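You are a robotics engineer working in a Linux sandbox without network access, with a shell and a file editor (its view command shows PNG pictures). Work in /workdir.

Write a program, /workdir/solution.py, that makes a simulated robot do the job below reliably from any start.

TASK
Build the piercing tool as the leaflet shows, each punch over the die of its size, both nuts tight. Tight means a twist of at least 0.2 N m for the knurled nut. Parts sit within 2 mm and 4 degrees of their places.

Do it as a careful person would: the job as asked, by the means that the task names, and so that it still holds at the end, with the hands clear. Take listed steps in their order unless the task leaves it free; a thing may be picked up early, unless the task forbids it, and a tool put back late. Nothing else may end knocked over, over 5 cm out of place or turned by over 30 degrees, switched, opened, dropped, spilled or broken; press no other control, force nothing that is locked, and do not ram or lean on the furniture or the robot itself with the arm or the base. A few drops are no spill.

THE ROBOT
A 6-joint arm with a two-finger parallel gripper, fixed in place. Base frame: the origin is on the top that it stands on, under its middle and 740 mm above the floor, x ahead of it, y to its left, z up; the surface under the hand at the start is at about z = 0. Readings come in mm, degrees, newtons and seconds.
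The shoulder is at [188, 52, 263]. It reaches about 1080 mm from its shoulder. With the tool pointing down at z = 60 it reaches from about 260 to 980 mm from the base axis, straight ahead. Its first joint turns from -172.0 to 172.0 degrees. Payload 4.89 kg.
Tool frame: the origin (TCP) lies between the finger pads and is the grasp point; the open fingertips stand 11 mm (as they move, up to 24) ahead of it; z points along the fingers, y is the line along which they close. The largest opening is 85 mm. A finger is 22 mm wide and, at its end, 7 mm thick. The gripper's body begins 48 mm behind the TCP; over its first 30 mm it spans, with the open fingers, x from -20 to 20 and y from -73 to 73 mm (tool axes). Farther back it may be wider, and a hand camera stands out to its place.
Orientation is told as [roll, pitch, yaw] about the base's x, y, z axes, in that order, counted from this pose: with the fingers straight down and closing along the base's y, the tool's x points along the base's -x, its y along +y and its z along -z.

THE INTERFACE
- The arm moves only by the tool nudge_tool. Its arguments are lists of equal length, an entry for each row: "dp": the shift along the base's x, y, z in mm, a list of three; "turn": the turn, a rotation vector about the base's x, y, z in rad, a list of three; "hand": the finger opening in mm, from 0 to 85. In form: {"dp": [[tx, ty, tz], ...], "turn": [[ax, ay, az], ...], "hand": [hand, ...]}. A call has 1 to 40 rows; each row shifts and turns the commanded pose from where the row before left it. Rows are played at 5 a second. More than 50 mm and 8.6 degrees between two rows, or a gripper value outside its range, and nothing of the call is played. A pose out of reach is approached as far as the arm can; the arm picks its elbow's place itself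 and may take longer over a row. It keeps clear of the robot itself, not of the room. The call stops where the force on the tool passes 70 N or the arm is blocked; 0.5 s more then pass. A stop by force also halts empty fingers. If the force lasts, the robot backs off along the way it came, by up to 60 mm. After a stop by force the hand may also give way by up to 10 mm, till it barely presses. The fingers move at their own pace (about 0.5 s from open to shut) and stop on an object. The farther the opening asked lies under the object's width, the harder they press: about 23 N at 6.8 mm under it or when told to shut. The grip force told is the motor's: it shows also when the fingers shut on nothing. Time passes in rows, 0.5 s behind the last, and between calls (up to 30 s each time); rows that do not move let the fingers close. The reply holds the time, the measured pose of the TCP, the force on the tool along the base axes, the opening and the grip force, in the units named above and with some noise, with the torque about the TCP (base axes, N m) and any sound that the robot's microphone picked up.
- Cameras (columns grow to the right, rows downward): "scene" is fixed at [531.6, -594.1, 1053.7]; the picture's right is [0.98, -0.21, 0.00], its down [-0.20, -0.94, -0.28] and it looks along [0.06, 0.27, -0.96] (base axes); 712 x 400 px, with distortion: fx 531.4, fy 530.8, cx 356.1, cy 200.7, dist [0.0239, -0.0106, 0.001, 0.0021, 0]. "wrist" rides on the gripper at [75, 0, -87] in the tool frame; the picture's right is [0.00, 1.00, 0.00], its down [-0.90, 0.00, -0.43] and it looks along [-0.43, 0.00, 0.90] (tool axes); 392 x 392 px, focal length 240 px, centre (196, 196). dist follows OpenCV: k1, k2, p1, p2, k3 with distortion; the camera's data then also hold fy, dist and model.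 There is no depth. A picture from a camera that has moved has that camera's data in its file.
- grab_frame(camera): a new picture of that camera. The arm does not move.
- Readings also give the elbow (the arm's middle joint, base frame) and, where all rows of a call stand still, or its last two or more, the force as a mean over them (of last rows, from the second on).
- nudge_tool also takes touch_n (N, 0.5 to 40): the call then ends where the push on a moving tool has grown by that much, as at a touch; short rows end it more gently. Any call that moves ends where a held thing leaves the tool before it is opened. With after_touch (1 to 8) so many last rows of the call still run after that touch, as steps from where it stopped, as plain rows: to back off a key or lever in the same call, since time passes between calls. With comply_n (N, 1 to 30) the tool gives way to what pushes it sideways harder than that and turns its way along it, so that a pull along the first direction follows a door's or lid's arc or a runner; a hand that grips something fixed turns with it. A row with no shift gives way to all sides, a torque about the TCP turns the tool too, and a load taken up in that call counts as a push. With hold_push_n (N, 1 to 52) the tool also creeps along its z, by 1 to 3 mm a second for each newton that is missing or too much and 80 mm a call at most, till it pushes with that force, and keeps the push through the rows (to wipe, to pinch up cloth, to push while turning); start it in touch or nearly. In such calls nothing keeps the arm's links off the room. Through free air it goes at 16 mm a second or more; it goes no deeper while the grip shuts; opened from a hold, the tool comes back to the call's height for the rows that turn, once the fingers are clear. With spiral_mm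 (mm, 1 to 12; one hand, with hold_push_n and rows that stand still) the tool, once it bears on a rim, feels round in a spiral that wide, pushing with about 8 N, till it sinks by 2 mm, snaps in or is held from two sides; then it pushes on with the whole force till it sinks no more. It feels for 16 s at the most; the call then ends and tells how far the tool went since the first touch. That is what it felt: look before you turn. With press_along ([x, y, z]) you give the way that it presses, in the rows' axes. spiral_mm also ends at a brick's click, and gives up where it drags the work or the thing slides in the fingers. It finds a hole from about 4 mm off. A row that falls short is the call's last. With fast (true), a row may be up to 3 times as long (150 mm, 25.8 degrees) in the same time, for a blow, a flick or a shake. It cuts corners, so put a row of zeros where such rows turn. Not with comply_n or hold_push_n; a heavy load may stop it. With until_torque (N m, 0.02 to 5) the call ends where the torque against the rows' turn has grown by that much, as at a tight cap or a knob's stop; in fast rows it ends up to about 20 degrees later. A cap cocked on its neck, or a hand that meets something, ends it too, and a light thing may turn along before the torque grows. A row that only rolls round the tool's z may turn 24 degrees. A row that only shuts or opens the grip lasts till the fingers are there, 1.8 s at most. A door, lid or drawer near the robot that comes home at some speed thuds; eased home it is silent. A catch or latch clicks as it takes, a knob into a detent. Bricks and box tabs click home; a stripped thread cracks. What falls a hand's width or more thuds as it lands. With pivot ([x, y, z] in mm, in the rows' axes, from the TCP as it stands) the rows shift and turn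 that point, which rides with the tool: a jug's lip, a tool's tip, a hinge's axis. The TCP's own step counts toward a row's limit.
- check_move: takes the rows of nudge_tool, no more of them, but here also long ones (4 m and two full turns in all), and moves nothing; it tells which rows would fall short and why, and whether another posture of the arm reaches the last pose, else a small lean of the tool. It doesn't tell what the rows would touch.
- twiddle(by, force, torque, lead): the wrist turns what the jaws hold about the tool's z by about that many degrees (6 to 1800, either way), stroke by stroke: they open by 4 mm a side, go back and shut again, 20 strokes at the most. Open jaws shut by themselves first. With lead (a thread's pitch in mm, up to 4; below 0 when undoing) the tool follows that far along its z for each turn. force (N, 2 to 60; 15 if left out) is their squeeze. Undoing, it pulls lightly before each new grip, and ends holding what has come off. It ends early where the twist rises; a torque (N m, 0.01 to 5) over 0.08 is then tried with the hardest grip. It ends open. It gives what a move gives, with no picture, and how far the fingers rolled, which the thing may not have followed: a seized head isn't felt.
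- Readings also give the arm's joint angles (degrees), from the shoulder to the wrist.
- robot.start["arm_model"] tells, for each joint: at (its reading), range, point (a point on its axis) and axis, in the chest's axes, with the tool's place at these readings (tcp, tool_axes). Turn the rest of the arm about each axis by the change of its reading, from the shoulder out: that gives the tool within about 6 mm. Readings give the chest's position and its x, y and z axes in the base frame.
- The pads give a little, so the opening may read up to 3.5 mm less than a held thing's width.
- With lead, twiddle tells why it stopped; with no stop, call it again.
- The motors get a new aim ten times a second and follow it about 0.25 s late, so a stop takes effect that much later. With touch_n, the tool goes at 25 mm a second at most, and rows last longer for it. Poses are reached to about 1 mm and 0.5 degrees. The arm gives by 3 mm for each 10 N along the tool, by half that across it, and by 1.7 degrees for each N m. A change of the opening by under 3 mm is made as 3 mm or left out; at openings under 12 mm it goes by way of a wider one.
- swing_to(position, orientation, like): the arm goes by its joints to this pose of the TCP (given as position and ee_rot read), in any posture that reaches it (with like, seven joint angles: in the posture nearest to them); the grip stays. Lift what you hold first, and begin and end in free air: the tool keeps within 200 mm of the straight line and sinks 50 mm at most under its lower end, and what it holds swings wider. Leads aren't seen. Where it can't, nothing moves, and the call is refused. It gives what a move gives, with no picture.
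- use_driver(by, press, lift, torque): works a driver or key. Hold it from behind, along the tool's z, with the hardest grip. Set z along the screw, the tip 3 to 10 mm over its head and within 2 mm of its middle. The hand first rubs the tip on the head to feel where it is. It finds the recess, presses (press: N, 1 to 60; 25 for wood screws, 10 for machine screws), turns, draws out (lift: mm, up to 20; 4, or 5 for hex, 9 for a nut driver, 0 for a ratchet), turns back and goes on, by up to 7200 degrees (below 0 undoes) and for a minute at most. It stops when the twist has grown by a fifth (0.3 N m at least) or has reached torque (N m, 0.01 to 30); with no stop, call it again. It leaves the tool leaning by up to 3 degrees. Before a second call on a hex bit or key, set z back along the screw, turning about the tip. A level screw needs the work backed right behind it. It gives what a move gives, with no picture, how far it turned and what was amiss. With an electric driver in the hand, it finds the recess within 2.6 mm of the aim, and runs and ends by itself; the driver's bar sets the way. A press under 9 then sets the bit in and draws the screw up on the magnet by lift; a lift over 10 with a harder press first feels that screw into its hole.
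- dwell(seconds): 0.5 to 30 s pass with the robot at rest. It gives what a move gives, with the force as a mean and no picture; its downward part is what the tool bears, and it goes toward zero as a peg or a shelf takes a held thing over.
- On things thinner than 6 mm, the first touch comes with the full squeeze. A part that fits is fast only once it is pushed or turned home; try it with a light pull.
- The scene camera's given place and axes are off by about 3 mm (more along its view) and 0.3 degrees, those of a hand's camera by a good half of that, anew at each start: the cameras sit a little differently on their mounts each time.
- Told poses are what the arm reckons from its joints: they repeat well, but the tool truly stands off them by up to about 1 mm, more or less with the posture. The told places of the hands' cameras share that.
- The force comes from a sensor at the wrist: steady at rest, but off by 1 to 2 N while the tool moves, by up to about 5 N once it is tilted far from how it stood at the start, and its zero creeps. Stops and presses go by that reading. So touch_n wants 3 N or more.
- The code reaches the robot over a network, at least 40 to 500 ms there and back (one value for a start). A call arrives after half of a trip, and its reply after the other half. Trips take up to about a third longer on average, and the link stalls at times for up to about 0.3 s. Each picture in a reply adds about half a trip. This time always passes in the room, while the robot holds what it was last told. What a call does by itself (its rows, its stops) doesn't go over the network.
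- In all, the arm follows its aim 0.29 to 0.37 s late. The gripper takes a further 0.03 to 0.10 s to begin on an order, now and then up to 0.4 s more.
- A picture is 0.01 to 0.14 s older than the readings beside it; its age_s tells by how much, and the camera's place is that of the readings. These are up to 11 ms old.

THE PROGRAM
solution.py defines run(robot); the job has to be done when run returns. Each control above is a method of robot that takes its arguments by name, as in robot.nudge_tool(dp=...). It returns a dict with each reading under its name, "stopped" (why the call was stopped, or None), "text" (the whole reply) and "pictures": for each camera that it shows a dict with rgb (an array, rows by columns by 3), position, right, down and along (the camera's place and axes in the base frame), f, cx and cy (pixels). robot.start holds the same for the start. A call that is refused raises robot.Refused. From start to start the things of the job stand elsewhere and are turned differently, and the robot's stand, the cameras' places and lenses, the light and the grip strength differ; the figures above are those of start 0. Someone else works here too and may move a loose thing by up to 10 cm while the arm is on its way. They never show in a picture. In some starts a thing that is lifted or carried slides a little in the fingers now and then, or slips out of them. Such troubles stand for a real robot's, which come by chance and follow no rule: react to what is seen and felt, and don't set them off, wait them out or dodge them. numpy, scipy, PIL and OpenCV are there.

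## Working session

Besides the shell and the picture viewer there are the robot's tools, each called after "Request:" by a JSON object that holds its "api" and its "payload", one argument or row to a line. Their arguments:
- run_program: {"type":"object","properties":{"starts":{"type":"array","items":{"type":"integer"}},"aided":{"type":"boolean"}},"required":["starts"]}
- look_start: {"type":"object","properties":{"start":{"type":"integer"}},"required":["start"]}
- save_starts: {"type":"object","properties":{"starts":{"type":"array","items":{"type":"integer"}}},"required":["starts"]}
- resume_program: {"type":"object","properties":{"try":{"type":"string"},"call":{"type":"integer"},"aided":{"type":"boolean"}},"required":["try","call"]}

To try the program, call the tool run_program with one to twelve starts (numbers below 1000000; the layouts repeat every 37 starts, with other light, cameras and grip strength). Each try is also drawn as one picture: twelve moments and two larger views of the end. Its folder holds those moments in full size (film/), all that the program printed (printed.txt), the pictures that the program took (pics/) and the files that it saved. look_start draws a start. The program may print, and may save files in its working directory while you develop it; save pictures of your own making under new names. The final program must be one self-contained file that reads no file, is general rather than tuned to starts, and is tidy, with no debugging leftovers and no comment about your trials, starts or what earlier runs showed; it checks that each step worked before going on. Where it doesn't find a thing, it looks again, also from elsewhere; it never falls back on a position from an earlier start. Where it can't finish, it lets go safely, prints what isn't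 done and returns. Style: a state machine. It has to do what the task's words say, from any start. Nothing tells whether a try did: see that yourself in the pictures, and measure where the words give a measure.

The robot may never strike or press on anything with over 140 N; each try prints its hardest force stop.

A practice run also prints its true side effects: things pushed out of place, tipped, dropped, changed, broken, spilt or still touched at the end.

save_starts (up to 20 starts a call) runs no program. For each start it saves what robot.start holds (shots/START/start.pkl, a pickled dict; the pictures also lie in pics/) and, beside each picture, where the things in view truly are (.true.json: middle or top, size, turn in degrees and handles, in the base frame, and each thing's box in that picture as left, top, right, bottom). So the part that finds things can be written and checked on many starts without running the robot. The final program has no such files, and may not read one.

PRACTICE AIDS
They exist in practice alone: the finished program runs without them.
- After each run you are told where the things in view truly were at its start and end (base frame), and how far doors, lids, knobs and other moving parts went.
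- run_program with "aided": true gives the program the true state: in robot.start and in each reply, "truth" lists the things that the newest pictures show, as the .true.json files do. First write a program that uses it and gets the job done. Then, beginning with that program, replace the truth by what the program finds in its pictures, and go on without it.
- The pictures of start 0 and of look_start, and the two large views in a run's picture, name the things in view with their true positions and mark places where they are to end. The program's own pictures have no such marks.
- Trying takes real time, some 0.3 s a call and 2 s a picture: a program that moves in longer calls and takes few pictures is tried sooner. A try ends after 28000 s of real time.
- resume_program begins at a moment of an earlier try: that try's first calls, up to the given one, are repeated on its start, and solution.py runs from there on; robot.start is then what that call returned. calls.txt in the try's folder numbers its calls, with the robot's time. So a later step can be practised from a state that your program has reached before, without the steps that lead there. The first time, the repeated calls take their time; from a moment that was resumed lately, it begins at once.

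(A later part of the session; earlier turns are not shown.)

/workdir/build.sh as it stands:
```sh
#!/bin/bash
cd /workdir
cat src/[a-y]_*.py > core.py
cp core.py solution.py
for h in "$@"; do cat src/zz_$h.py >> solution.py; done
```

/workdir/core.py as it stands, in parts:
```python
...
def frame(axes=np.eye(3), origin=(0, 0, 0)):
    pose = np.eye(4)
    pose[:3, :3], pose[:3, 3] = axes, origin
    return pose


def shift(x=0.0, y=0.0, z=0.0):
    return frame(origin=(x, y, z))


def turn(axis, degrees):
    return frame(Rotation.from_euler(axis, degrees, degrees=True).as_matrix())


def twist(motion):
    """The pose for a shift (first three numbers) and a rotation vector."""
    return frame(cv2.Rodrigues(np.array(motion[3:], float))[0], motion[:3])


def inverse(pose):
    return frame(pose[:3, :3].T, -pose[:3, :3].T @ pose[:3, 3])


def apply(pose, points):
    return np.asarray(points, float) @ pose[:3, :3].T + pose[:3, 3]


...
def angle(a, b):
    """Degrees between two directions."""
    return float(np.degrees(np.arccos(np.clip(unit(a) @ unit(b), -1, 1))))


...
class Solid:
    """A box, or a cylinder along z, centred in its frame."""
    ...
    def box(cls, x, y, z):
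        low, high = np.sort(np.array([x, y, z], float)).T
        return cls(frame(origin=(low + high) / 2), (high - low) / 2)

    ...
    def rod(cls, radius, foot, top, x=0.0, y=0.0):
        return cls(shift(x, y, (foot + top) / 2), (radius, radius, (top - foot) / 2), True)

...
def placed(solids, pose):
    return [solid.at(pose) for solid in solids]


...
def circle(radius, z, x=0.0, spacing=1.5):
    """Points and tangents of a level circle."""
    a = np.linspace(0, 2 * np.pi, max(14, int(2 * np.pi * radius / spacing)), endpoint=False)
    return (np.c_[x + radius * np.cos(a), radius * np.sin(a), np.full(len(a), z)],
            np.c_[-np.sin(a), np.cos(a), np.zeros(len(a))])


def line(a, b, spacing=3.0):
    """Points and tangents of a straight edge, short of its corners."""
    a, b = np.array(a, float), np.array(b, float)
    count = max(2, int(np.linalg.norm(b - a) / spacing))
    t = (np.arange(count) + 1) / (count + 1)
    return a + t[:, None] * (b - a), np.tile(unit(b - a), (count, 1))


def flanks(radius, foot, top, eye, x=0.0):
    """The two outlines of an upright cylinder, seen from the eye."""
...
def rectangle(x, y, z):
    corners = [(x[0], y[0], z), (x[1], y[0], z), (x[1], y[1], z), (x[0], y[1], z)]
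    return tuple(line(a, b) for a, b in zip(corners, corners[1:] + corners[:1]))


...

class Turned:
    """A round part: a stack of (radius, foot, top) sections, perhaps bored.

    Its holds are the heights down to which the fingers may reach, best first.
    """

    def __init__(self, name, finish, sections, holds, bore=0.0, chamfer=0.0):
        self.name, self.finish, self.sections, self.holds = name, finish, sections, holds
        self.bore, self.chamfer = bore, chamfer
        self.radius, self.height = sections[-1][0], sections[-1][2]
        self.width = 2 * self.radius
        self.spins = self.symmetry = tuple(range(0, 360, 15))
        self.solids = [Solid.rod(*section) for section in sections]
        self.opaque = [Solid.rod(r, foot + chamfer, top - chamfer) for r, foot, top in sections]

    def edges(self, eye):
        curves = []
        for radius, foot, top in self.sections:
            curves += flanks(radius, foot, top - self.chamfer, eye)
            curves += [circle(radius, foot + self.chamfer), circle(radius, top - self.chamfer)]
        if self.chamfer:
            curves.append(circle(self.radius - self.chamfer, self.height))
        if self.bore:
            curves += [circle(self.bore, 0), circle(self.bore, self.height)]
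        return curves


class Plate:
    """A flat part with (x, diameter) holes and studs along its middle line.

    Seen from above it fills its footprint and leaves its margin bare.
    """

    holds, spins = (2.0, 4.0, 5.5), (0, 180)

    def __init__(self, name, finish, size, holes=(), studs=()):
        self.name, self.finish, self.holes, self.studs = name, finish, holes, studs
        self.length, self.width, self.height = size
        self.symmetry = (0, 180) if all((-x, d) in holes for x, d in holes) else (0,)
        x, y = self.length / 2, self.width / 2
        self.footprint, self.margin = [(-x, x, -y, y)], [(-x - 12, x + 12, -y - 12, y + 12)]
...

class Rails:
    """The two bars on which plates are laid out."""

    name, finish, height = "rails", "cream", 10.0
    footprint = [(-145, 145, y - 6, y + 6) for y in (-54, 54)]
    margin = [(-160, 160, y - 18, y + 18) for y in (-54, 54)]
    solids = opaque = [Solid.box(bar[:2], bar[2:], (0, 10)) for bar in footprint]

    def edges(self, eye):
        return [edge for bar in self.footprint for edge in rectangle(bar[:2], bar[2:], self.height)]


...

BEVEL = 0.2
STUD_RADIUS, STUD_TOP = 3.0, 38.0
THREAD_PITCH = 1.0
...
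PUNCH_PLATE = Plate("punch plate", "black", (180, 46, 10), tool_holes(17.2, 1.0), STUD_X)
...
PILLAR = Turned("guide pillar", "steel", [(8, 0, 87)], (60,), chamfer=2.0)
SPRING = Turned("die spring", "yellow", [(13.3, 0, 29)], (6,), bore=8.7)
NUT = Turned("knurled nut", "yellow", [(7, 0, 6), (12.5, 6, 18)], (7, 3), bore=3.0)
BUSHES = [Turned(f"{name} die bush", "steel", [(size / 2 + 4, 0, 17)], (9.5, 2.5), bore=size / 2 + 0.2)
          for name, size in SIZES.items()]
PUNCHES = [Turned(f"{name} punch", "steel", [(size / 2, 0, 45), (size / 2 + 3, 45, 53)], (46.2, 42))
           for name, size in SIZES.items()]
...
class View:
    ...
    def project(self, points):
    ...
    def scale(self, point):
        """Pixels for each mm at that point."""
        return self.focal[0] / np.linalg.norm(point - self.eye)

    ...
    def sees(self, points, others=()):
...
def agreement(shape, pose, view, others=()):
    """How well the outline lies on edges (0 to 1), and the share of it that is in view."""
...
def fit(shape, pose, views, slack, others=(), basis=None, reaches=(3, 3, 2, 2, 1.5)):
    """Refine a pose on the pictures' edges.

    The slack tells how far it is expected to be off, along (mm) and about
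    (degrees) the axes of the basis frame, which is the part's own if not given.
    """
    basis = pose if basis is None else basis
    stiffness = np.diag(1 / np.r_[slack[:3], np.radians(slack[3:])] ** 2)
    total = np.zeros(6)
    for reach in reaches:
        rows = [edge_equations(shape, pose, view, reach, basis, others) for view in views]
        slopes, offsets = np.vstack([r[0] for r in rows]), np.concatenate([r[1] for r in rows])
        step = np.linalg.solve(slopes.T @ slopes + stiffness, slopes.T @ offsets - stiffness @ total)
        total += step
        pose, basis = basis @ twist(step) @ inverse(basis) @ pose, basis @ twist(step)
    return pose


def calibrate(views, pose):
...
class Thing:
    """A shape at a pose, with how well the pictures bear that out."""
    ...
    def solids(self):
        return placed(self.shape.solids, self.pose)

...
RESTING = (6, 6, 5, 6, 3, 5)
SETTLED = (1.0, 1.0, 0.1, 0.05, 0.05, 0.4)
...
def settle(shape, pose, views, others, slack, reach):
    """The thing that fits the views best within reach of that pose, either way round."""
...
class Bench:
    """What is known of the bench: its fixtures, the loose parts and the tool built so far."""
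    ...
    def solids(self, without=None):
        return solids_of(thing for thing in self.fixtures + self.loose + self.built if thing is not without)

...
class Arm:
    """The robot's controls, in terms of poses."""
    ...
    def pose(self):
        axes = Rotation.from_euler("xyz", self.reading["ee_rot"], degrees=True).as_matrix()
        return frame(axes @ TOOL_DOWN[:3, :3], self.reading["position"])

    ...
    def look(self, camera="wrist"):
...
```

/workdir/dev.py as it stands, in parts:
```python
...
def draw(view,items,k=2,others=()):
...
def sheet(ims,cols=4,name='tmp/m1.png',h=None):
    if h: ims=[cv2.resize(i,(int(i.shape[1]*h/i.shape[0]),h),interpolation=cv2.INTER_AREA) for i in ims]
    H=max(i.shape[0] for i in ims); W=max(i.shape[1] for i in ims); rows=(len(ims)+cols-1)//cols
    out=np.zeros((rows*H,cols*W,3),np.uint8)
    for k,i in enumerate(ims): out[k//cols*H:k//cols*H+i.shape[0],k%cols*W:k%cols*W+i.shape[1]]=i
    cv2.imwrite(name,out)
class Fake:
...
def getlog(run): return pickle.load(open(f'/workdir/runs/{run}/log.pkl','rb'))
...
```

```bash
cd /workdir && cut -c1-200 runs/014_start20/trace.txt | grep -v "nudge {'touch_n': 6}.*|  *$" | head -110 | sed 's/stopped in row//; s/the force on the tool changed by as much as was asked.*/TOUCH/'
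```

```text
  find_bolster #0-5 
  find_leaflet #5-8 [(array([ 538.9, -142. ]), 0.68)]
  calibrate #8-23 (array([ 549.4, -329.5,    0.1]), array([1.7, 0.5, 1.5]))
      check would fall short: row 15, 17, 18 (row 15: the arm would meet the robot's body; short by 7.0 mm and 3.0 degrees; no clear posture reaches the last pose from here
  survey #23-69 (3, 16, '0.88 0.87 0.82 0.82 0.64 0.58 0.49 0.76 0.71 0.70 0.69 0.67 0.65 0.64 0.64 0.61')
== 1 guide pillar #69 t=88.4
  sight #71-72 [ 794.  -240.3    4. ] 0.68 err [-1.  -0.3 -0.5] tilt 0.0/0 lean 0 cost 0.0
  aim #75-78 held 0.75 d [ 0.2  0.3 -0.2] 0.1 err [-0.8 -0.1 -0.6] tilt 0.2/0 | host 0.92 [ 549.2 -329.6    0. ]
      #80 nudge {'touch_n': 8} pos [478.1, -329.6, 88.5] F [-0.1, 0.5, 0.7] o 15.5 g 43.5  |  1: TOUCH
  insert #78-80 short -0.0
  check #83-84 0.73 d [ 0.3  0.9 -0.1] err [-0.6  0.9 -0.6] tilt 0.5/0
== 2 guide pillar #84 t=124.8
  sight #86-87 [ 749.3 -240.1    4. ] 0.73 err [-0.7 -0.1 -0.5] tilt 0.0/0 lean 0 cost 0.0
  aim #90-93 held 0.74 d [-0.6  0.4 -0.1] 0.2 err [-0.6  0.3  0.3] tilt 0.7/1 | host 0.57 [ 549.4 -330.     0. ]
      #95 nudge {'touch_n': 8} pos [621.7, -329.6, 89.0] F [-1.1, 0.2, 0.7] o 16.0 g 43.4  |  1: TOUCH
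  insert #93-95 short 0.3
  check #98-99 0.70 d [ 0.3  0.1 -0.6] err [-0.7  0.  -1. ] tilt 0.5/0
== 3 small die bush #99 t=149.2
  sight #101-102 [ 585.9 -229.7   -0. ] 0.60 err [-0.1  0.3 -0.5] tilt 0.0/0 lean 0 cost 1.9
  aim #105-108 held 0.52 d [-1.4  0.2  0.5] 1.8 err [-1.3  0.6 -1. ] tilt 1.7/1 | host 0.80 [ 549.4 -329.7   -0. ]
      #110 nudge {'touch_n': 8} pos [525.9, -329.4, 55.1] F [-1.4, 0.1, 1.1] o 14.0 g 44.0  |  1: TOUCH
      #111 nudge {'hold_push_n': 10, 'spiral_mm': 3, 'press_along': [-0.0, -0.0, -1.0]} pos [525.7, -329.6, 48.4] F [-0.5, 0.7, 1.4] o 14.0 g 43.7  |  2: it sank and bears again, or is h
          2: it sank and bears again, or is held from two sides; the commanded pose is now the measured one
      #112 nudge {'touch_n': 10} pos [525.7, -329.7, 48.3] F [-2.1, 2.3, 8.4] o 14.0 g 43.6  |  
  insert #108-112 short -0.7
  check #115-116 0.82 d [ 0.4 -0.5 -0.6] err [-0.9  0.1 -1.1] tilt 0.1/0
== 4 medium die bush #116 t=178.0
  sight #118-119 [ 716.3 -406.5   -0. ] 0.70 err [-0.7 -0.5 -0.5] tilt 0.0/0 lean 0 cost 1.8
  aim #122-125 held 0.61 d [-1.4  0.4  0.7] 1.8 err [-1.8  0.3 -0.9] tilt 1.5/0 | host 0.80 [ 549.4 -329.7   -0. ]
      #127 nudge {'touch_n': 8} pos [547.3, -329.4, 54.7] F [-0.8, 0.0, 1.1] o 16.8 g 44.0  |  1: TOUCH
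      #128 nudge {'hold_push_n': 10, 'spiral_mm': 3, 'press_along': [-0.0, -0.0, -1.0]} pos [547.3, -329.3, 47.7] F [-0.3, 0.3, 1.7] o 16.8 g 44.1  |  2: it sank and bears again, or is h
          2: it sank and bears again, or is held from two sides; the commanded pose is now the measured one
      #129 nudge {'touch_n': 10} pos [547.4, -329.4, 47.6] F [-1.4, 1.5, 8.0] o 16.8 g 43.5  |  
  insert #125-129 short -1.4
  check #132-133 0.83 d [ 0.7 -0.2 -1.1] err [-0.9  0.2 -1.7] tilt 0.2/0
== 5 large die bush #133 t=208.6
  sight #135-136 [ 727.4 -325.    -0. ] 0.72 err [-0.6  0.  -0.5] tilt 0.0/0 lean 0 cost 1.7
  aim #139-142 held 0.61 d [-1.7  0.3  0.4] 2.2 err [-2.   0.5 -0.8] tilt 2.3/0 | host 0.53 [ 549.1 -329.8   -0. ]
      #144 nudge {'touch_n': 8} pos [572.6, -329.9, 48.5] F [-0.6, 0.2, 1.3] o 19.6 g 42.7  |  1: TOUCH
  insert #142-144 short -0.3
  check #147-148 0.85 d [ 0.3 -0.2 -0.7] err [-0.5 -0.1 -1.2] tilt 0.2/0
== 6 die plate #148 t=234.3
  sight #150-151 [ 269.6 -297.3    9.4] 0.78 err [-0.4  0.6 -1.1] tilt 1.1/0 lean 1 cost 1.7
  aim #154-157 held 0.61 d [-0.2  0.3 -0.7] 0.1 err [-0.7  0.7 -1.1] tilt 0.2/1 | host 0.00 [ 549.1 -329.8   -0. ]
      #159 nudge {'touch_n': 8} pos [550.3, -329.8, 44.4] F [-1.6, 0.4, 3.2] o 46.1 g 44.2  |  2: TOUCH
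  insert #157-159 short -0.2
  check #162-163 0.83 d [0.2 0.4 0.2] err [-0.6  0.5 -0.3] tilt 0.4/0
== 7 stripper plate #163 t=263.9
  sight #165-166 [ 268.5 -442.2    9.5] 0.83 err [-0.4  0.8 -0.5] tilt 0.3/0 lean 0 cost 0.4
  aim #169-172 held 0.68 d [-0.1  0.6 -0.6] 0.1 err [-0.6 -0.5 -0.3] tilt 0.1/0 | host 0.00 [ 549.1 -329.8   -0. ]
      #174 nudge {'touch_n': 8} pos [549.7, -329.1, 55.0] F [-0.2, -0.1, -4.5] o 46.1 g 44.3  |  2: TOUCH
  insert #172-174 short 0.2
  check #177-178 0.86 d [ 0.6  0.2 -0.3] err [-0.2  0.4 -0.3] tilt 0.2/0
== 8 die spring #178 t=291.8
  sight #180-181 [ 532.4 -206.2   -0. ] 0.66 err [-0.6  0.8 -0.5] tilt 0.0/0 lean 0 cost 0.1
  aim #184-187 held 0.59 d [-3.   0.6  1.7] 5.1 err [-2.  -0.4 -2.4] tilt 5.4/1 | host 0.58 [ 549.7 -329.5   -0. ]
      #189 nudge {'touch_n': 8} pos [476.8, -328.3, 70.5] F [-0.8, -0.6, 1.3] o 26.7 g 43.6  |  2: TOUCH
  insert #187-189 short -1.6
  check #192-193 0.43 d [ 0.3  0.7 -0.1] err [-1.  -0.  -0.6] tilt 0.6/0
== 9 die spring #193 t=316.9
  sight #195-196 [ 927.8 -387.    -0. ] 0.46 err [-1.2  0.  -0.5] tilt 0.0/0 lean 10 cost 3.3
  aim #199-202 held 0.45 d [-3.8  0.4  2.3] 5.2 err [ 1.1 -1.5 -2.1] tilt 5.4/0 | host 0.54 [ 549.5 -329.3    0. ]
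      #204 nudge {'touch_n': 8} pos [619.7, -327.7, 125.0] F [-0.3, 0.4, 1.0] o 27.2 g 43.6  |  1: TOUCH
      #205 nudge {'hold_push_n': 10, 'spiral_mm': 3, 'press_along': [-0.0, -0.0, -1.0]} pos [621.7, -328.5, 74.0] F [0.3, 0.0, 1.1] o 27.2 g 43.5  |  2: it sank and bears again, or is he
          2: it sank and bears again, or is held from two sides; the commanded pose is now the measured one
      #206 nudge {'touch_n': 10} pos [623.2, -329.4, 74.2] F [-1.5, 0.9, 5.2] o 27.2 g 44.0  |  
  insert #202-206 short -1.8
  check #209-210 0.25 d [ 0.6 -0.4 -0.5] err [ 2.3 -1.5 -1. ] tilt 1.1/0
== 10 punch plate #210 t=355.5
  sight #212-213 [ 400.9 -233.4    3.1] 0.78 err [ 0.1  0.5 -2.9] tilt 3.6/4 lean 4 cost 0.4
  aim #216-219 held 0.69 d [ 0.3  0.5 -0.5] 0.9 err [-1.7 -0.2 -2.3] tilt 0.9/0 | host 0.00 [ 549.5 -329.3    0. ]
      #221 nudge {'touch_n': 8} pos [550.2, -329.5, 92.0] F [-0.9, 0.6, 0.4] o 46.1 g 43.7  |  
  insert #219-221 short -1.9
  check #224-225 0.69 d [ 1.  -0.1 -0.8] err [-0.7  0.4 -1.1] tilt 0.7/0
== 11 small punch #225 t=387.2
  sight #227-228 [ 885.  -240.6    4. ] 0.69 err [ 0.  -0.6 -0.5] tilt 0.0/0 lean 0 cost 2.2
  aim #231-234 held 0.59 d [-1.2 -0.2 -0.3] 1.0 err [-0.8  0.9  0.5] tilt 1.1/1 | host 0.73 [ 549.9 -329.6   70.7]
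      #236 nudge {'touch_n': 8} pos [526.0, -329.7, 106.6] F [0.1, 0.7, 1.2] o 12.0 g 43.5  |  2: TOUCH
  insert #234-236 short 0.6
  check #239-240 0.74 d [-0.1 -0.3  0.3] err [-0.9 -0.  -0.7] tilt 0.1/0
== 12 medium punch #240 t=414.3
  sight #242-243 [ 732.3 -478.1   -0. ] 0.68 err [-0.7 -0.1 -0.5] tilt 0.0/0 lean 0 cost 2.1
  aim #246-249 held 0.61 d [-1.1 -0.  -0.1] 1.0 err [-0.8 -0.2  0.1] tilt 1.1/0 | host 0.46 [ 550.5 -330.2   70.7]
      #251 nudge {'touch_n': 8} pos [548.3, -329.5, 106.7] F [0.3, -0.1, 2.0] o 14.8 g 43.8  |  2: TOUCH
  insert #249-251 short 0.5
  check #254-255 0.73 d [-0.3  0.   0.2] err [-1.  -0.2 -0.8] tilt 0.2/0
== 13 large punch #255 t=439.6
  sight #257-258 [ 856.9 -501.2   -0. ] 0.70 err [-0.1 -0.2 -0.5] tilt 0.0/0 lean 10 cost 3.5
  aim #261-264 held 0.46 d [-1.  -0.4 -0.4] 0.8 err [-0.5  0.5  0.3] tilt 0.6/2 | host 0.06 [ 551.  -330.7   70.7]
      #266 nudge {'touch_n': 8} pos [599.0, -330.7, 141.3] F [2.0, -0.7, 1.3] o 18.1 g 43.2  |  2: TOUCH
      #267 nudge {'hold_push_n': 10, 'spiral_mm': 3, 'press_along': [-0.0, -0.0, -1.0]} pos [607.3, -324.6, 111.5] F [2.1, 0.1, 8.9] o 18.1 g 44.2  |  
         chest axes: [[1.0, 0.0, 0.0002], [0.0, 1.0, -0.0001], [-0.0002, 0.0001, 1.0]]
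      #268 nudge {'touch_n': 10} pos [607.3, -324.4, 111.2] F [3.1, -0.1, 1.5] o 18.1 g 43.6  |  1: TOUCH
  !! insert #264-268 t=484.9: the large punch does not go home
  recover #268-270 
  aim #270-273 held 0.21 d [-0.3  0.3  0.7] 0.4 err [-25.6   0.5 -23.7] tilt 0.3/83 | host 0.00 [ 551.  -330.7   70.7]
  !! insert #273-313 t=550.0: the arm fell short
  recover #313-315 
  aim #315-315 held 0.21 d [0. 0. 0.] 0.0 err [288.5  16.9 -33.5] tilt 8.5/83 | host 0.00 [ 551.  -330.7   70.7]
      #319 nudge {'touch_n': 3} pos [752.4, -358.6, 69.1] F [0.7, -0.5, -0.7] o 18.1 g 43.6  |  
  !! stage #315-319 t=561.9: the spot is not bare
  recover #319-321 
  aim #321-321 
      #325 nudge {'touch_n': 3} pos [752.7, -359.4, 69.4] F [0.8, -0.7, -1.1] o 18.1 g 43.2  |  
  stage #321-328 
  !! sight #330-331 t=580.0: the large punch is not as it was
  recover #331-333 
  search #333-342 
  !! sight #344-345 t=598.5: the large punch is not as it was
  recover #345-347 
```

```bash
cd /workdir && tail -qn1 runs/014_start*/trace.txt; cat >> dev.py <<'EOF'
def SHAPE(name):
    import core as C
    return {s.name:s for s in C.PLATES+C.TURNED+[C.BOLSTER,C.HOLDER,C.RAILS,C.LEAFLET]}[name]
def thing(t):
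    import core as C
    return t and C.Thing(SHAPE(t[0]),t[1],t[2])
def unpack(e):
    import core as C
    a=C.Arm(Fake(e)); a.mount=e['mount']; v=a.look(e['cam'])
    b=C.Bench(); b.loose=[thing(t) for t in e['loose']]; b.built=[thing(t) for t in e['built']]; b.fixtures=[thing(t) for t in e['fixtures']]
    return a,v,b,thing(e['held'])
def crop(im,k,c,r):
    x,y=(np.array(c)*k).astype(int); r=int(r*k)
    p=cv2.copyMakeBorder(im,r,r,r,r,cv2.BORDER_CONSTANT)
    return p[y:y+2*r,x:x+2*r]
EOF
cat > t_held.py <<'EOF'
from dev import *
from core import *
import sys
ims=[]
for e in getlog(sys.argv[1]):
    if e['tag']=='aim' and e['held']:
        a,v,b,h=unpack(e)
        if isinstance(h.shape,Plate) : continue
        P=a.pose@h.pose
        c=v.project(apply(P,(0,0,h.shape.height/2)))
        ims.append(crop(draw(v,[(h.shape,P)],3),3,c,55))
sheet(ims[:12],4)
EOF
python3 t_held.py 014_start20
```

```text
real 368 cpu 26 sim 279.1
real 1061 cpu 45 sim 666.7
real 435 cpu 31 sim 338.7
```

View /workdir/tmp/m1.png

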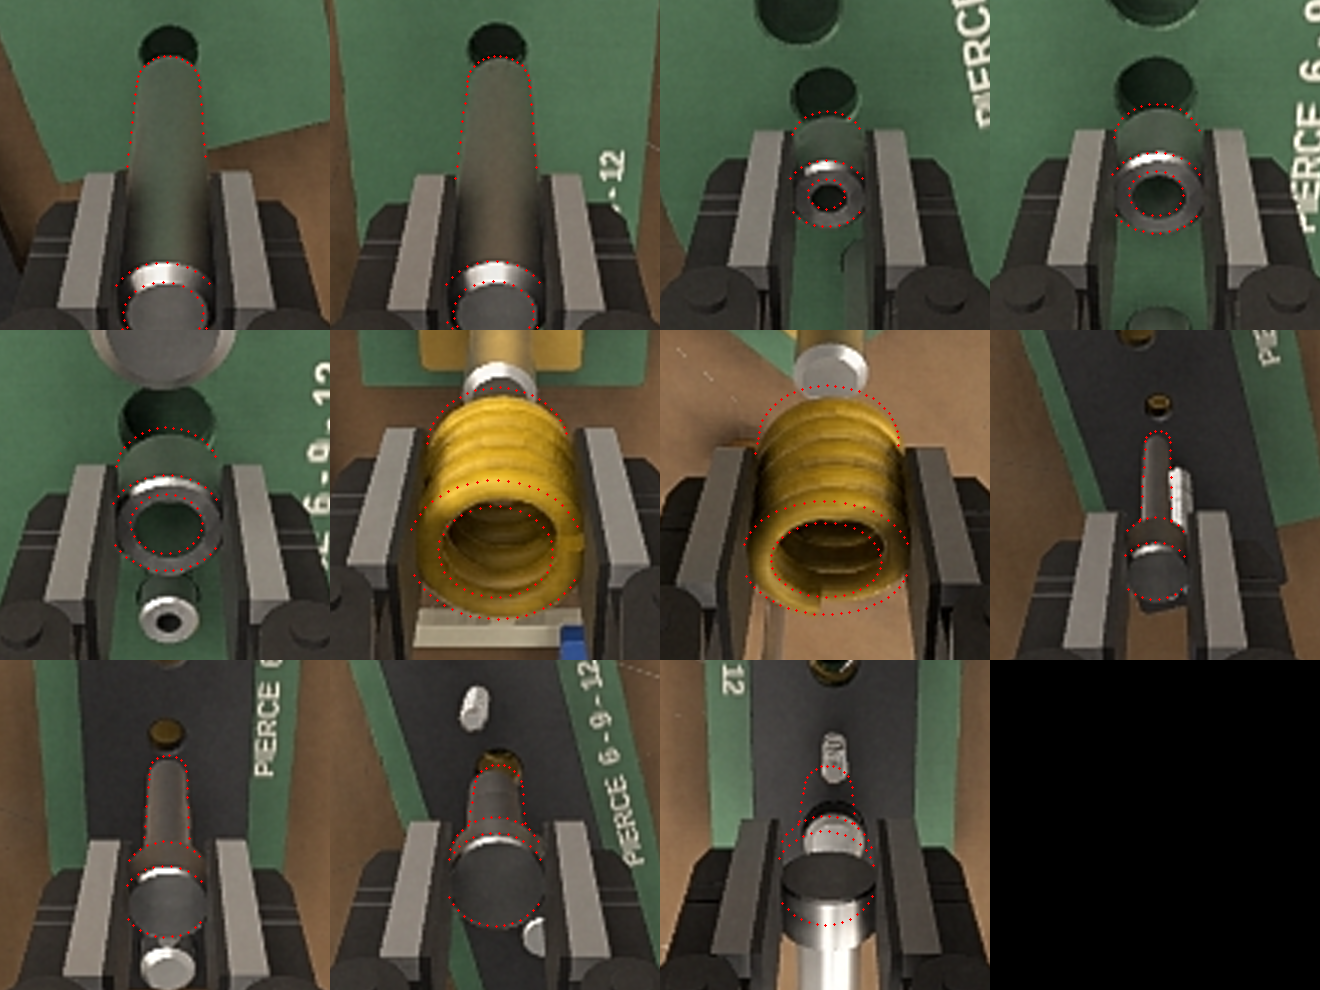

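```bash
cd /workdir && python3 - <<'EOF'
from dev import *
from core import *
np.set_printoptions(precision=2,suppress=True,linewidth=200)
L=getlog('014_start20')
for e in L:
    if e['n'] in (264,):
        a,v,b,h=unpack(e)
        print(a.pose); print(e['place']); print(h.pose); print(b.built[10].shape.name,b.built[10].pose)
        print([t for t in e['truth'] if 'punch' in t['name']])
        host=b.built[10]; others=b.solids(host)+placed(h.solids,a.pose)
        f=fit(host.shape,host.pose,[v],SETTLED,others)
        cv2.imwrite('tmp/m1.png',draw(v,[(host.shape,f)],2,others))
EOF
sed -n '/== 3 small/,/recover/p' runs/014_start9/trace.txt | cut -c1-250 | tail -4; sed -n '113,117p' runs/014_start9/calls.txt
```

```text
[[   0.95   -0.26    0.17  573.8 ]
 [  -0.25   -0.97   -0.05 -329.4 ]
 [   0.18    0.     -0.98  174.7 ]
 [   0.      0.      0.      1.  ]]
[[   1.     -0.      0.    576.14]
 [   0.      1.      0.   -330.06]
 [  -0.     -0.      1.     35.71]
 [   0.      0.      0.      1.  ]]
[[  0.95  -0.25   0.17 -10.5 ]
 [ -0.26  -0.97  -0.     0.  ]
 [  0.17  -0.04  -0.98  72.38]
 [  0.     0.     0.     1.  ]]
punch plate [[   1.07   -0.01    0.    550.49]
 [   0.01    1.02    0.   -330.21]
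 [  -0.     -0.      0.98   70.67]
 [   0.      0.      0.      1.  ]]
[{'name': 'punch plate', 'centre': [551.0, -330.0, 90.0], 'size': [180.0, 46.0, 38.0], 'yaw': 0.0, 'tilt': 0, 'foot_top_z': [71.0, 109.0]}, {'name': 'small punch', 'centre': [527.0, -330.0, 63.0], 'size': [12.0, 12.0, 53.0], 'yaw': -29.0, 'tilt': 0, 'foot_top_z': [36.0, 89.0]}, {'name': 'medium punch', 'centre': [549.0, -330.0, 63.0], 'size': [15.0, 15.0, 53.0], 'yaw': 46.0, 'tilt': 0, 'foot_top_z': [36.0, 89.0]}, {'name': 'large punch', 'centre': [576.0, -330.0, 128.0], 'size': [18.0, 18.0, 53.0], 'yaw': 8.0, 'tilt': 2, 'foot_top_z': [101.0, 155.0]}]
      #113 nudge {'touch_n': 10} pos [523.0, -331.1, 49.0] F [-6.8, -1.0, 12.9] o 13.5 g 42.3  |  
  insert #109-113 short -1.2
  !! release #113-115 t=196.1: the arm fell short
  recover #115-117 
113 192.5 s nudge_tool
114 194.8 s nudge_tool
115 196.1 s nudge_tool
116 197.9 s nudge_tool
117 199.4 s nudge_tool
```

```bash
cd /workdir && cat > t_lying.py <<'EOF'
from dev import *
from core import *
ims=[]
for run,name in (('014_start0','large die bush'),('014_start9','large punch'),('014_start20','large punch')):
    k=0
    for e in getlog(run):
        T=[t for t in e['truth'] or [] if t['name']==name and t['tilt']>60 and t['centre'][2]<20]
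        if T and e['cam']=='wrist':
            a,v,b,h=unpack(e); c=np.array(T[0]['centre'])
            if v.sees(c[None])[0] and k<5:
                k+=1; print(run,e['n'],e['tag'],T[0],round(v.scale(c),2))
                ims.append(crop(draw(v,[],3),3,v.project(c),50))
e=[e for e in getlog('014_start20') if e['n']==213][0]
a,v,b,h=unpack(e); p=[t for t in b.loose if t.shape is PUNCH_PLATE][0]
f=settle(PUNCH_PLATE,p.pose,[v],(),RESTING,8)
sheet(ims,5); cv2.imwrite('tmp/m2.png',draw(v,[(PUNCH_PLATE,f.pose)],3)[:900])
EOF
python3 t_lying.py | cut -c1-220
```

```text
014_start0 143 search {'name': 'large die bush', 'centre': [896.0, -163.0, 10.0], 'size': [20.0, 20.0, 17.0], 'yaw': 25.0, 'tilt': 90, 'foot_top_z': [-4.0, 24.0]} 0.85
014_start0 146 sight {'name': 'large die bush', 'centre': [896.0, -163.0, 10.0], 'size': [20.0, 20.0, 17.0], 'yaw': 25.0, 'tilt': 90, 'foot_top_z': [-4.0, 24.0]} 1.33
014_start0 151 search {'name': 'large die bush', 'centre': [896.0, -163.0, 10.0], 'size': [20.0, 20.0, 17.0], 'yaw': 25.0, 'tilt': 90, 'foot_top_z': [-4.0, 24.0]} 0.81
014_start0 154 sight {'name': 'large die bush', 'centre': [896.0, -163.0, 10.0], 'size': [20.0, 20.0, 17.0], 'yaw': 25.0, 'tilt': 90, 'foot_top_z': [-4.0, 24.0]} 1.24
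014_start0 160 sight {'name': 'large die bush', 'centre': [896.0, -163.0, 10.0], 'size': [20.0, 20.0, 17.0], 'yaw': 25.0, 'tilt': 90, 'foot_top_z': [-4.0, 24.0]} 1.24
014_start20 331 sight {'name': 'large punch', 'centre': [770.0, -359.0, 8.0], 'size': [18.0, 18.0, 53.0], 'yaw': -96.0, 'tilt': 86, 'foot_top_z': [-6.0, 22.0]} 1.2
014_start20 336 search {'name': 'large punch', 'centre': [770.0, -359.0, 8.0], 'size': [18.0, 18.0, 53.0], 'yaw': -96.0, 'tilt': 86, 'foot_top_z': [-6.0, 22.0]} 0.73
014_start20 339 search {'name': 'large punch', 'centre': [770.0, -359.0, 8.0], 'size': [18.0, 18.0, 53.0], 'yaw': -96.0, 'tilt': 86, 'foot_top_z': [-6.0, 22.0]} 0.74
014_start20 342 search {'name': 'large punch', 'centre': [770.0, -359.0, 8.0], 'size': [18.0, 18.0, 53.0], 'yaw': -96.0, 'tilt': 86, 'foot_top_z': [-6.0, 22.0]} 0.7
014_start20 345 sight {'name': 'large punch', 'centre': [770.0, -359.0, 8.0], 'size': [18.0, 18.0, 53.0], 'yaw': -96.0, 'tilt': 86, 'foot_top_z': [-6.0, 22.0]} 0.97
```

View /workdir/tmp/m1.png

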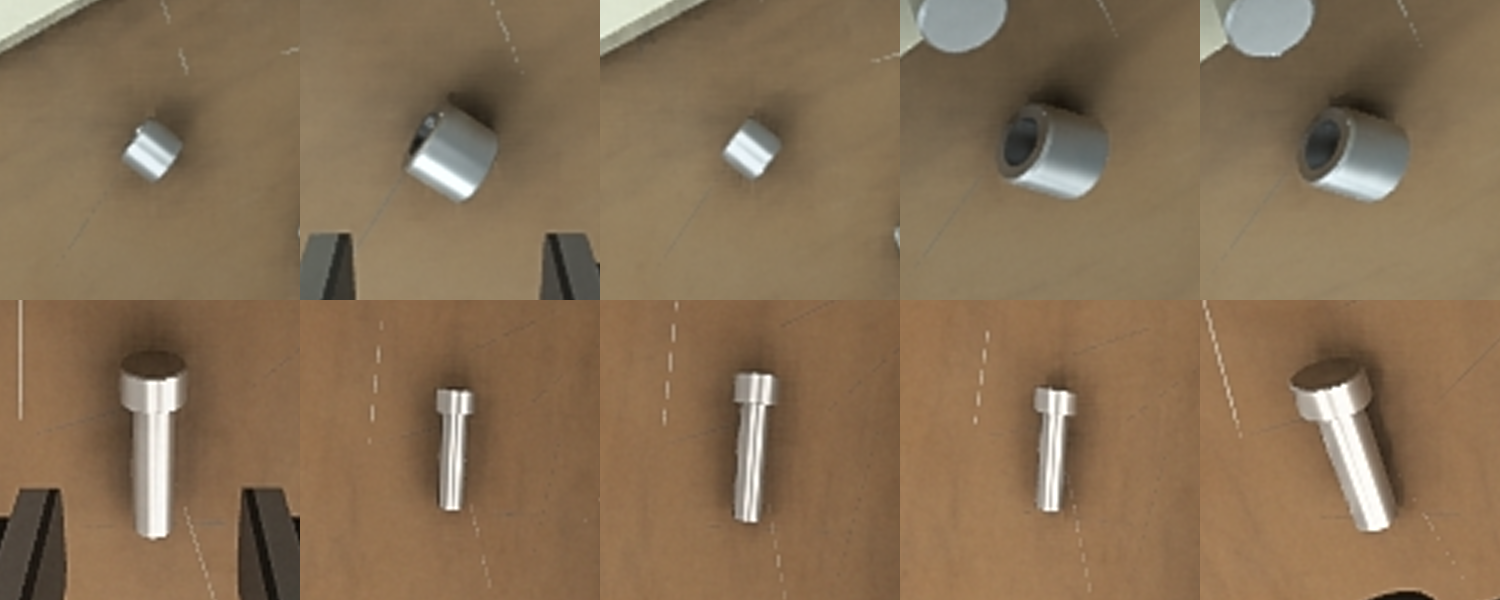

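View /workdir/tmp/m2.png

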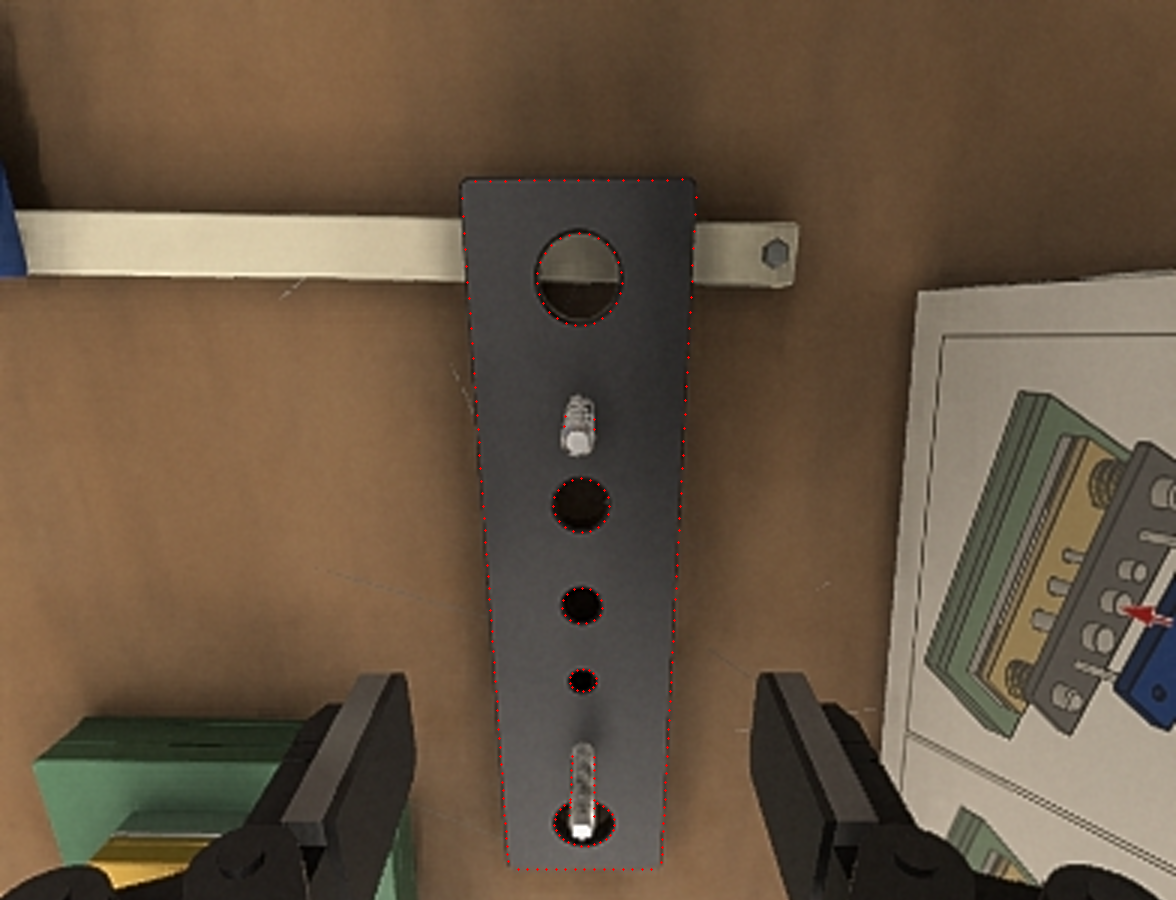

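```bash
cd /workdir && python3 - <<'EOF'
p='src/a_head.py'; s=open(p).read()
old=s[s.index("class Turned:"):s.index("class Rails:")]
new='''class Turned:
    """A round part: a stack of (radius, foot, top) sections, perhaps bored.

    The fingers take it by its last section.  Its holds are the heights down to
    which they may reach, best first.
    """

    spins = symmetry = tuple(range(0, 360, 15))

    def __init__(self, name, finish, sections, holds, bore=0.0, chamfer=0.0):
        self.name, self.finish, self.sections, self.holds = name, finish, sections, holds
        self.bore, self.chamfer = bore, chamfer
        self.radius, self.neck, self.height = sections[-1]
        self.width = 2 * self.radius
        self.solids = [Solid.rod(*section) for section in sections]
        self.opaque = [Solid.rod(r, foot + chamfer, top - chamfer) for r, foot, top in sections]
        self.flipped = shift(z=self.height) @ turn("y", 180)
        stem = self.radius - sections[0][0]
        droop = np.degrees(np.arctan2(stem, self.neck)) if self.neck > self.height / 2 else 0.0
        self.lying = shift(z=self.radius) @ turn("y", 90 - droop) @ shift(z=-max(self.neck, self.height - 12))

    def edges(self, eye):
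        curves = [circle(self.radius - self.chamfer, self.height)] if self.chamfer else []
        for radius, foot, top in self.sections:
            curves += flanks(radius, foot + self.chamfer, top - self.chamfer, eye)
            curves += [circle(radius, foot + self.chamfer), circle(radius, top - self.chamfer)]
        if self.bore:
            curves += [circle(self.bore, 0), circle(self.bore, self.height)]
        return curves


class Coil(Turned):
    """A spring of round wire, whose outlines lie short of its ends by the chamfer."""

    def edges(self, eye):
        ends = self.chamfer, self.height - self.chamfer
        return flanks(self.radius, *ends, eye) + [circle(r, z) for r in (self.radius, self.bore) for z in ends]


class Plate:
    """A flat part with (x, diameter) holes and studs along its middle line.

    Seen from above it fills its footprint and leaves its margin bare.
    """

    holds, spins = (2.0, 4.0, 5.5), (0, 180)

    def __init__(self, name, finish, size, holes=(), studs=(), bevel=0.2):
        self.name, self.finish, self.holes, self.studs, self.bevel = name, finish, holes, studs, bevel
        self.length, self.width, self.height = size
        self.symmetry = (0, 180) if all((-x, d) in holes for x, d in holes) else (0,)
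        x, y = self.length / 2, self.width / 2
        self.footprint, self.margin = [(-x, x, -y, y)], [(-x - 12, x + 12, -y - 12, y + 12)]
        self.solids = [Solid.box((-x, x), (-y, y), (0, self.height))]
        self.solids += [Solid.rod(STUD_RADIUS, self.height, STUD_TOP, at) for at in studs]
        self.opaque = self.solids

    def edges(self, eye):
        x, y = self.length / 2 - self.bevel, self.width / 2 - self.bevel
        curves = list(rectangle((-x, x), (-y, y), self.height))
        curves += [circle(d / 2, self.height, at, 2.0) for at, d in self.holes]
        for at in self.studs:
            curves += flanks(STUD_RADIUS, self.height, STUD_TOP, eye, at)
        return curves


'''
s=s.replace(old,new).replace("BEVEL = 0.2\n","")
s=s.replace('SPRING = Turned("die spring", "yellow", [(13.3, 0, 29)], (6,), bore=8.7)','SPRING = Coil("die spring", "yellow", [(13.3, 0, 30)], (6, 2), bore=8.7, chamfer=3.0)')
open(p,'w').write(s)
p='src/b_vision.py'; s=open(p).read()
s=s.replace('''    total = np.zeros(6)
    for reach in reaches:''','''    total, relative = np.zeros(6), inverse(basis) @ pose
    for reach in reaches:''')
s=s.replace('''        pose, basis = basis @ twist(step) @ inverse(basis) @ pose, basis @ twist(step)
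    return pose
''','''        basis = basis @ twist(step)
        pose = basis @ relative
    return frame(Rotation.from_matrix(pose[:3, :3]).as_matrix(), pose[:3, 3])
''')
open(p,'w').write(s)
EOF
./build.sh; cat > t_tune.py <<'EOF'
from dev import *
from core import *
import core,sys
np.set_printoptions(precision=2,suppress=True,linewidth=200)
RUNS=sys.argv[2:]
data=[]
for r in RUNS:
    for e in getlog(r):
        if e['tag']=='aim' and e['held']:
            a,v,b,h=unpack(e)
            T=[t for t in e['truth'] if t['name']==h.shape.name and t['centre'][2]>45 and t['tilt']<10]
            if T: data.append(('aim',h.shape,a.pose@h.pose,v,a.pose))
        if e['tag']=='sight' and e['part'] and e['part'][2]>0.45:
            a,v,b,h=unpack(e); p=thing(e['part'])
            data.append(('sight',p.shape,p.pose,v,None))
def rep(shapes,label):
    out=[]
    for kind in ('sight','aim'):
        R=[]
        for k,sh,P,v,tool in data:
            if k==kind and sh in shapes:
                if k=='aim':
                    F=fit(sh,P,[v],(1,.4,2,.2,3,.2),basis=tool); d=(inverse(tool)@F-inverse(tool)@P)[:3,3]
                    R.append([agreement(sh,F,v)[0],d[0],d[2],angle(F[:3,2],P[:3,2])])
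                else:
                    F=fit(sh,P,[v],(4,4,4,.02,.02,.02)); R.append([agreement(sh,F,v)[0],F[2,3]-P[2,3]])
        if R: out.append(f'{kind} n{len(R)} {np.mean(R,0)} sd {np.std(R,0)[1:]}')
    print(label,*out)
def setc(sh,c): sh.__init__(sh.name,sh.finish,sh.sections,sh.holds,sh.bore,c)
which=sys.argv[1]
for shapes,cs,key in ((BUSHES,(0,0.5,0.8,1.0,1.3),'b'),(PUNCHES,(0,0.3,0.5,0.8,1.0),'p'),([SPRING],(1,2,2.5,3,3.5,4),'s'),([PILLAR],(1.5,2,2.5),'g'),([NUT],(0,0.4,0.7,1.0),'n')):
    if key in which:
      for c in cs:
        for sh in shapes: setc(sh,c)
        rep(shapes,f'{shapes[0].name} {c}')
EOF
python3 t_tune.py bpsg 014_start0 014_start9 014_start20
```

```text
small die bush 0 sight n7 [ 0.7  -3.58] sd [1.97] aim n6 [ 0.59 -1.3   0.67  1.36] sd [0.4  0.42 0.7 ]
small die bush 0.5 sight n7 [ 0.71 -1.36] sd [1.88] aim n6 [ 0.59 -0.91  0.36  0.75] sd [0.29 0.36 0.27]
small die bush 0.8 sight n7 [ 0.68 -1.21] sd [1.37] aim n6 [ 0.62 -0.38 -0.31  0.3 ] sd [0.16 0.2  0.14]
small die bush 1.0 sight n7 [ 0.67 -1.04] sd [1.3] aim n6 [ 0.62 -0.1  -0.71  0.48] sd [0.11 0.26 0.11]
small die bush 1.3 sight n7 [ 0.64 -0.84] sd [1.54] aim n6 [ 0.56  0.23 -1.14  0.73] sd [0.12 0.45 0.15]
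small punch 0 sight n3 [ 0.65 -0.87] sd [0.8] aim n3 [ 0.55 -1.13 -0.26  0.94] sd [0.08 0.12 0.1 ]
small punch 0.3 sight n3 [ 0.67 -0.13] sd [1.06] aim n3 [ 0.51 -0.9  -0.6   0.86] sd [0.09 0.18 0.08]
small punch 0.5 sight n3 [0.63 0.48] sd [0.66] aim n3 [ 0.48 -0.76 -0.72  0.72] sd [0.15 0.27 0.07]
small punch 0.8 sight n3 [0.64 0.86] sd [0.39] aim n3 [ 0.49 -0.48 -1.02  0.33] sd [0.15 0.26 0.05]
small punch 1.0 sight n3 [0.63 1.47] sd [0.46] aim n3 [ 0.47 -0.35 -1.18  0.25] sd [0.13 0.22 0.01]
die spring 1 sight n2 [ 0.59 -1.63] sd [1.14] aim n2 [ 0.54 -2.76  1.59  4.52] sd [0.38 0.27 0.15]
die spring 2 sight n2 [ 0.66 -0.39] sd [1.11] aim n2 [ 0.57 -1.23 -0.37  3.12] sd [0.19 0.08 0.01]
die spring 2.5 sight n2 [0.7  0.35] sd [1.31] aim n2 [ 0.53 -0.75 -0.45  1.94] sd [0.1  0.13 0.15]
die spring 3 sight n2 [0.71 1.35] sd [1.37] aim n2 [ 0.53 -0.34 -0.15  0.6 ] sd [0.33 0.68 0.46]
die spring 3.5 sight n2 [0.71 2.38] sd [1.39] aim n2 [ 0.52  0.38 -0.81  0.51] sd [0.3  0.61 0.45]
die spring 4 sight n2 [0.71 2.96] sd [1.79] aim n2 [ 0.5   0.46 -0.09  0.93] sd [0.81 1.63 0.23]
guide pillar 1.5 sight n6 [ 0.51 -1.31] sd [0.81] aim n6 [ 0.59 -0.47  0.4   0.21] sd [0.27 0.13 0.12]
guide pillar 2 sight n6 [ 0.59 -0.43] sd [0.53] aim n6 [ 0.71 -0.04 -0.21  0.12] sd [0.26 0.15 0.05]
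guide pillar 2.5 sight n6 [0.56 0.7 ] sd [0.46] aim n6 [ 0.62  0.41 -0.97  0.18] sd [0.25 0.15 0.03]
```

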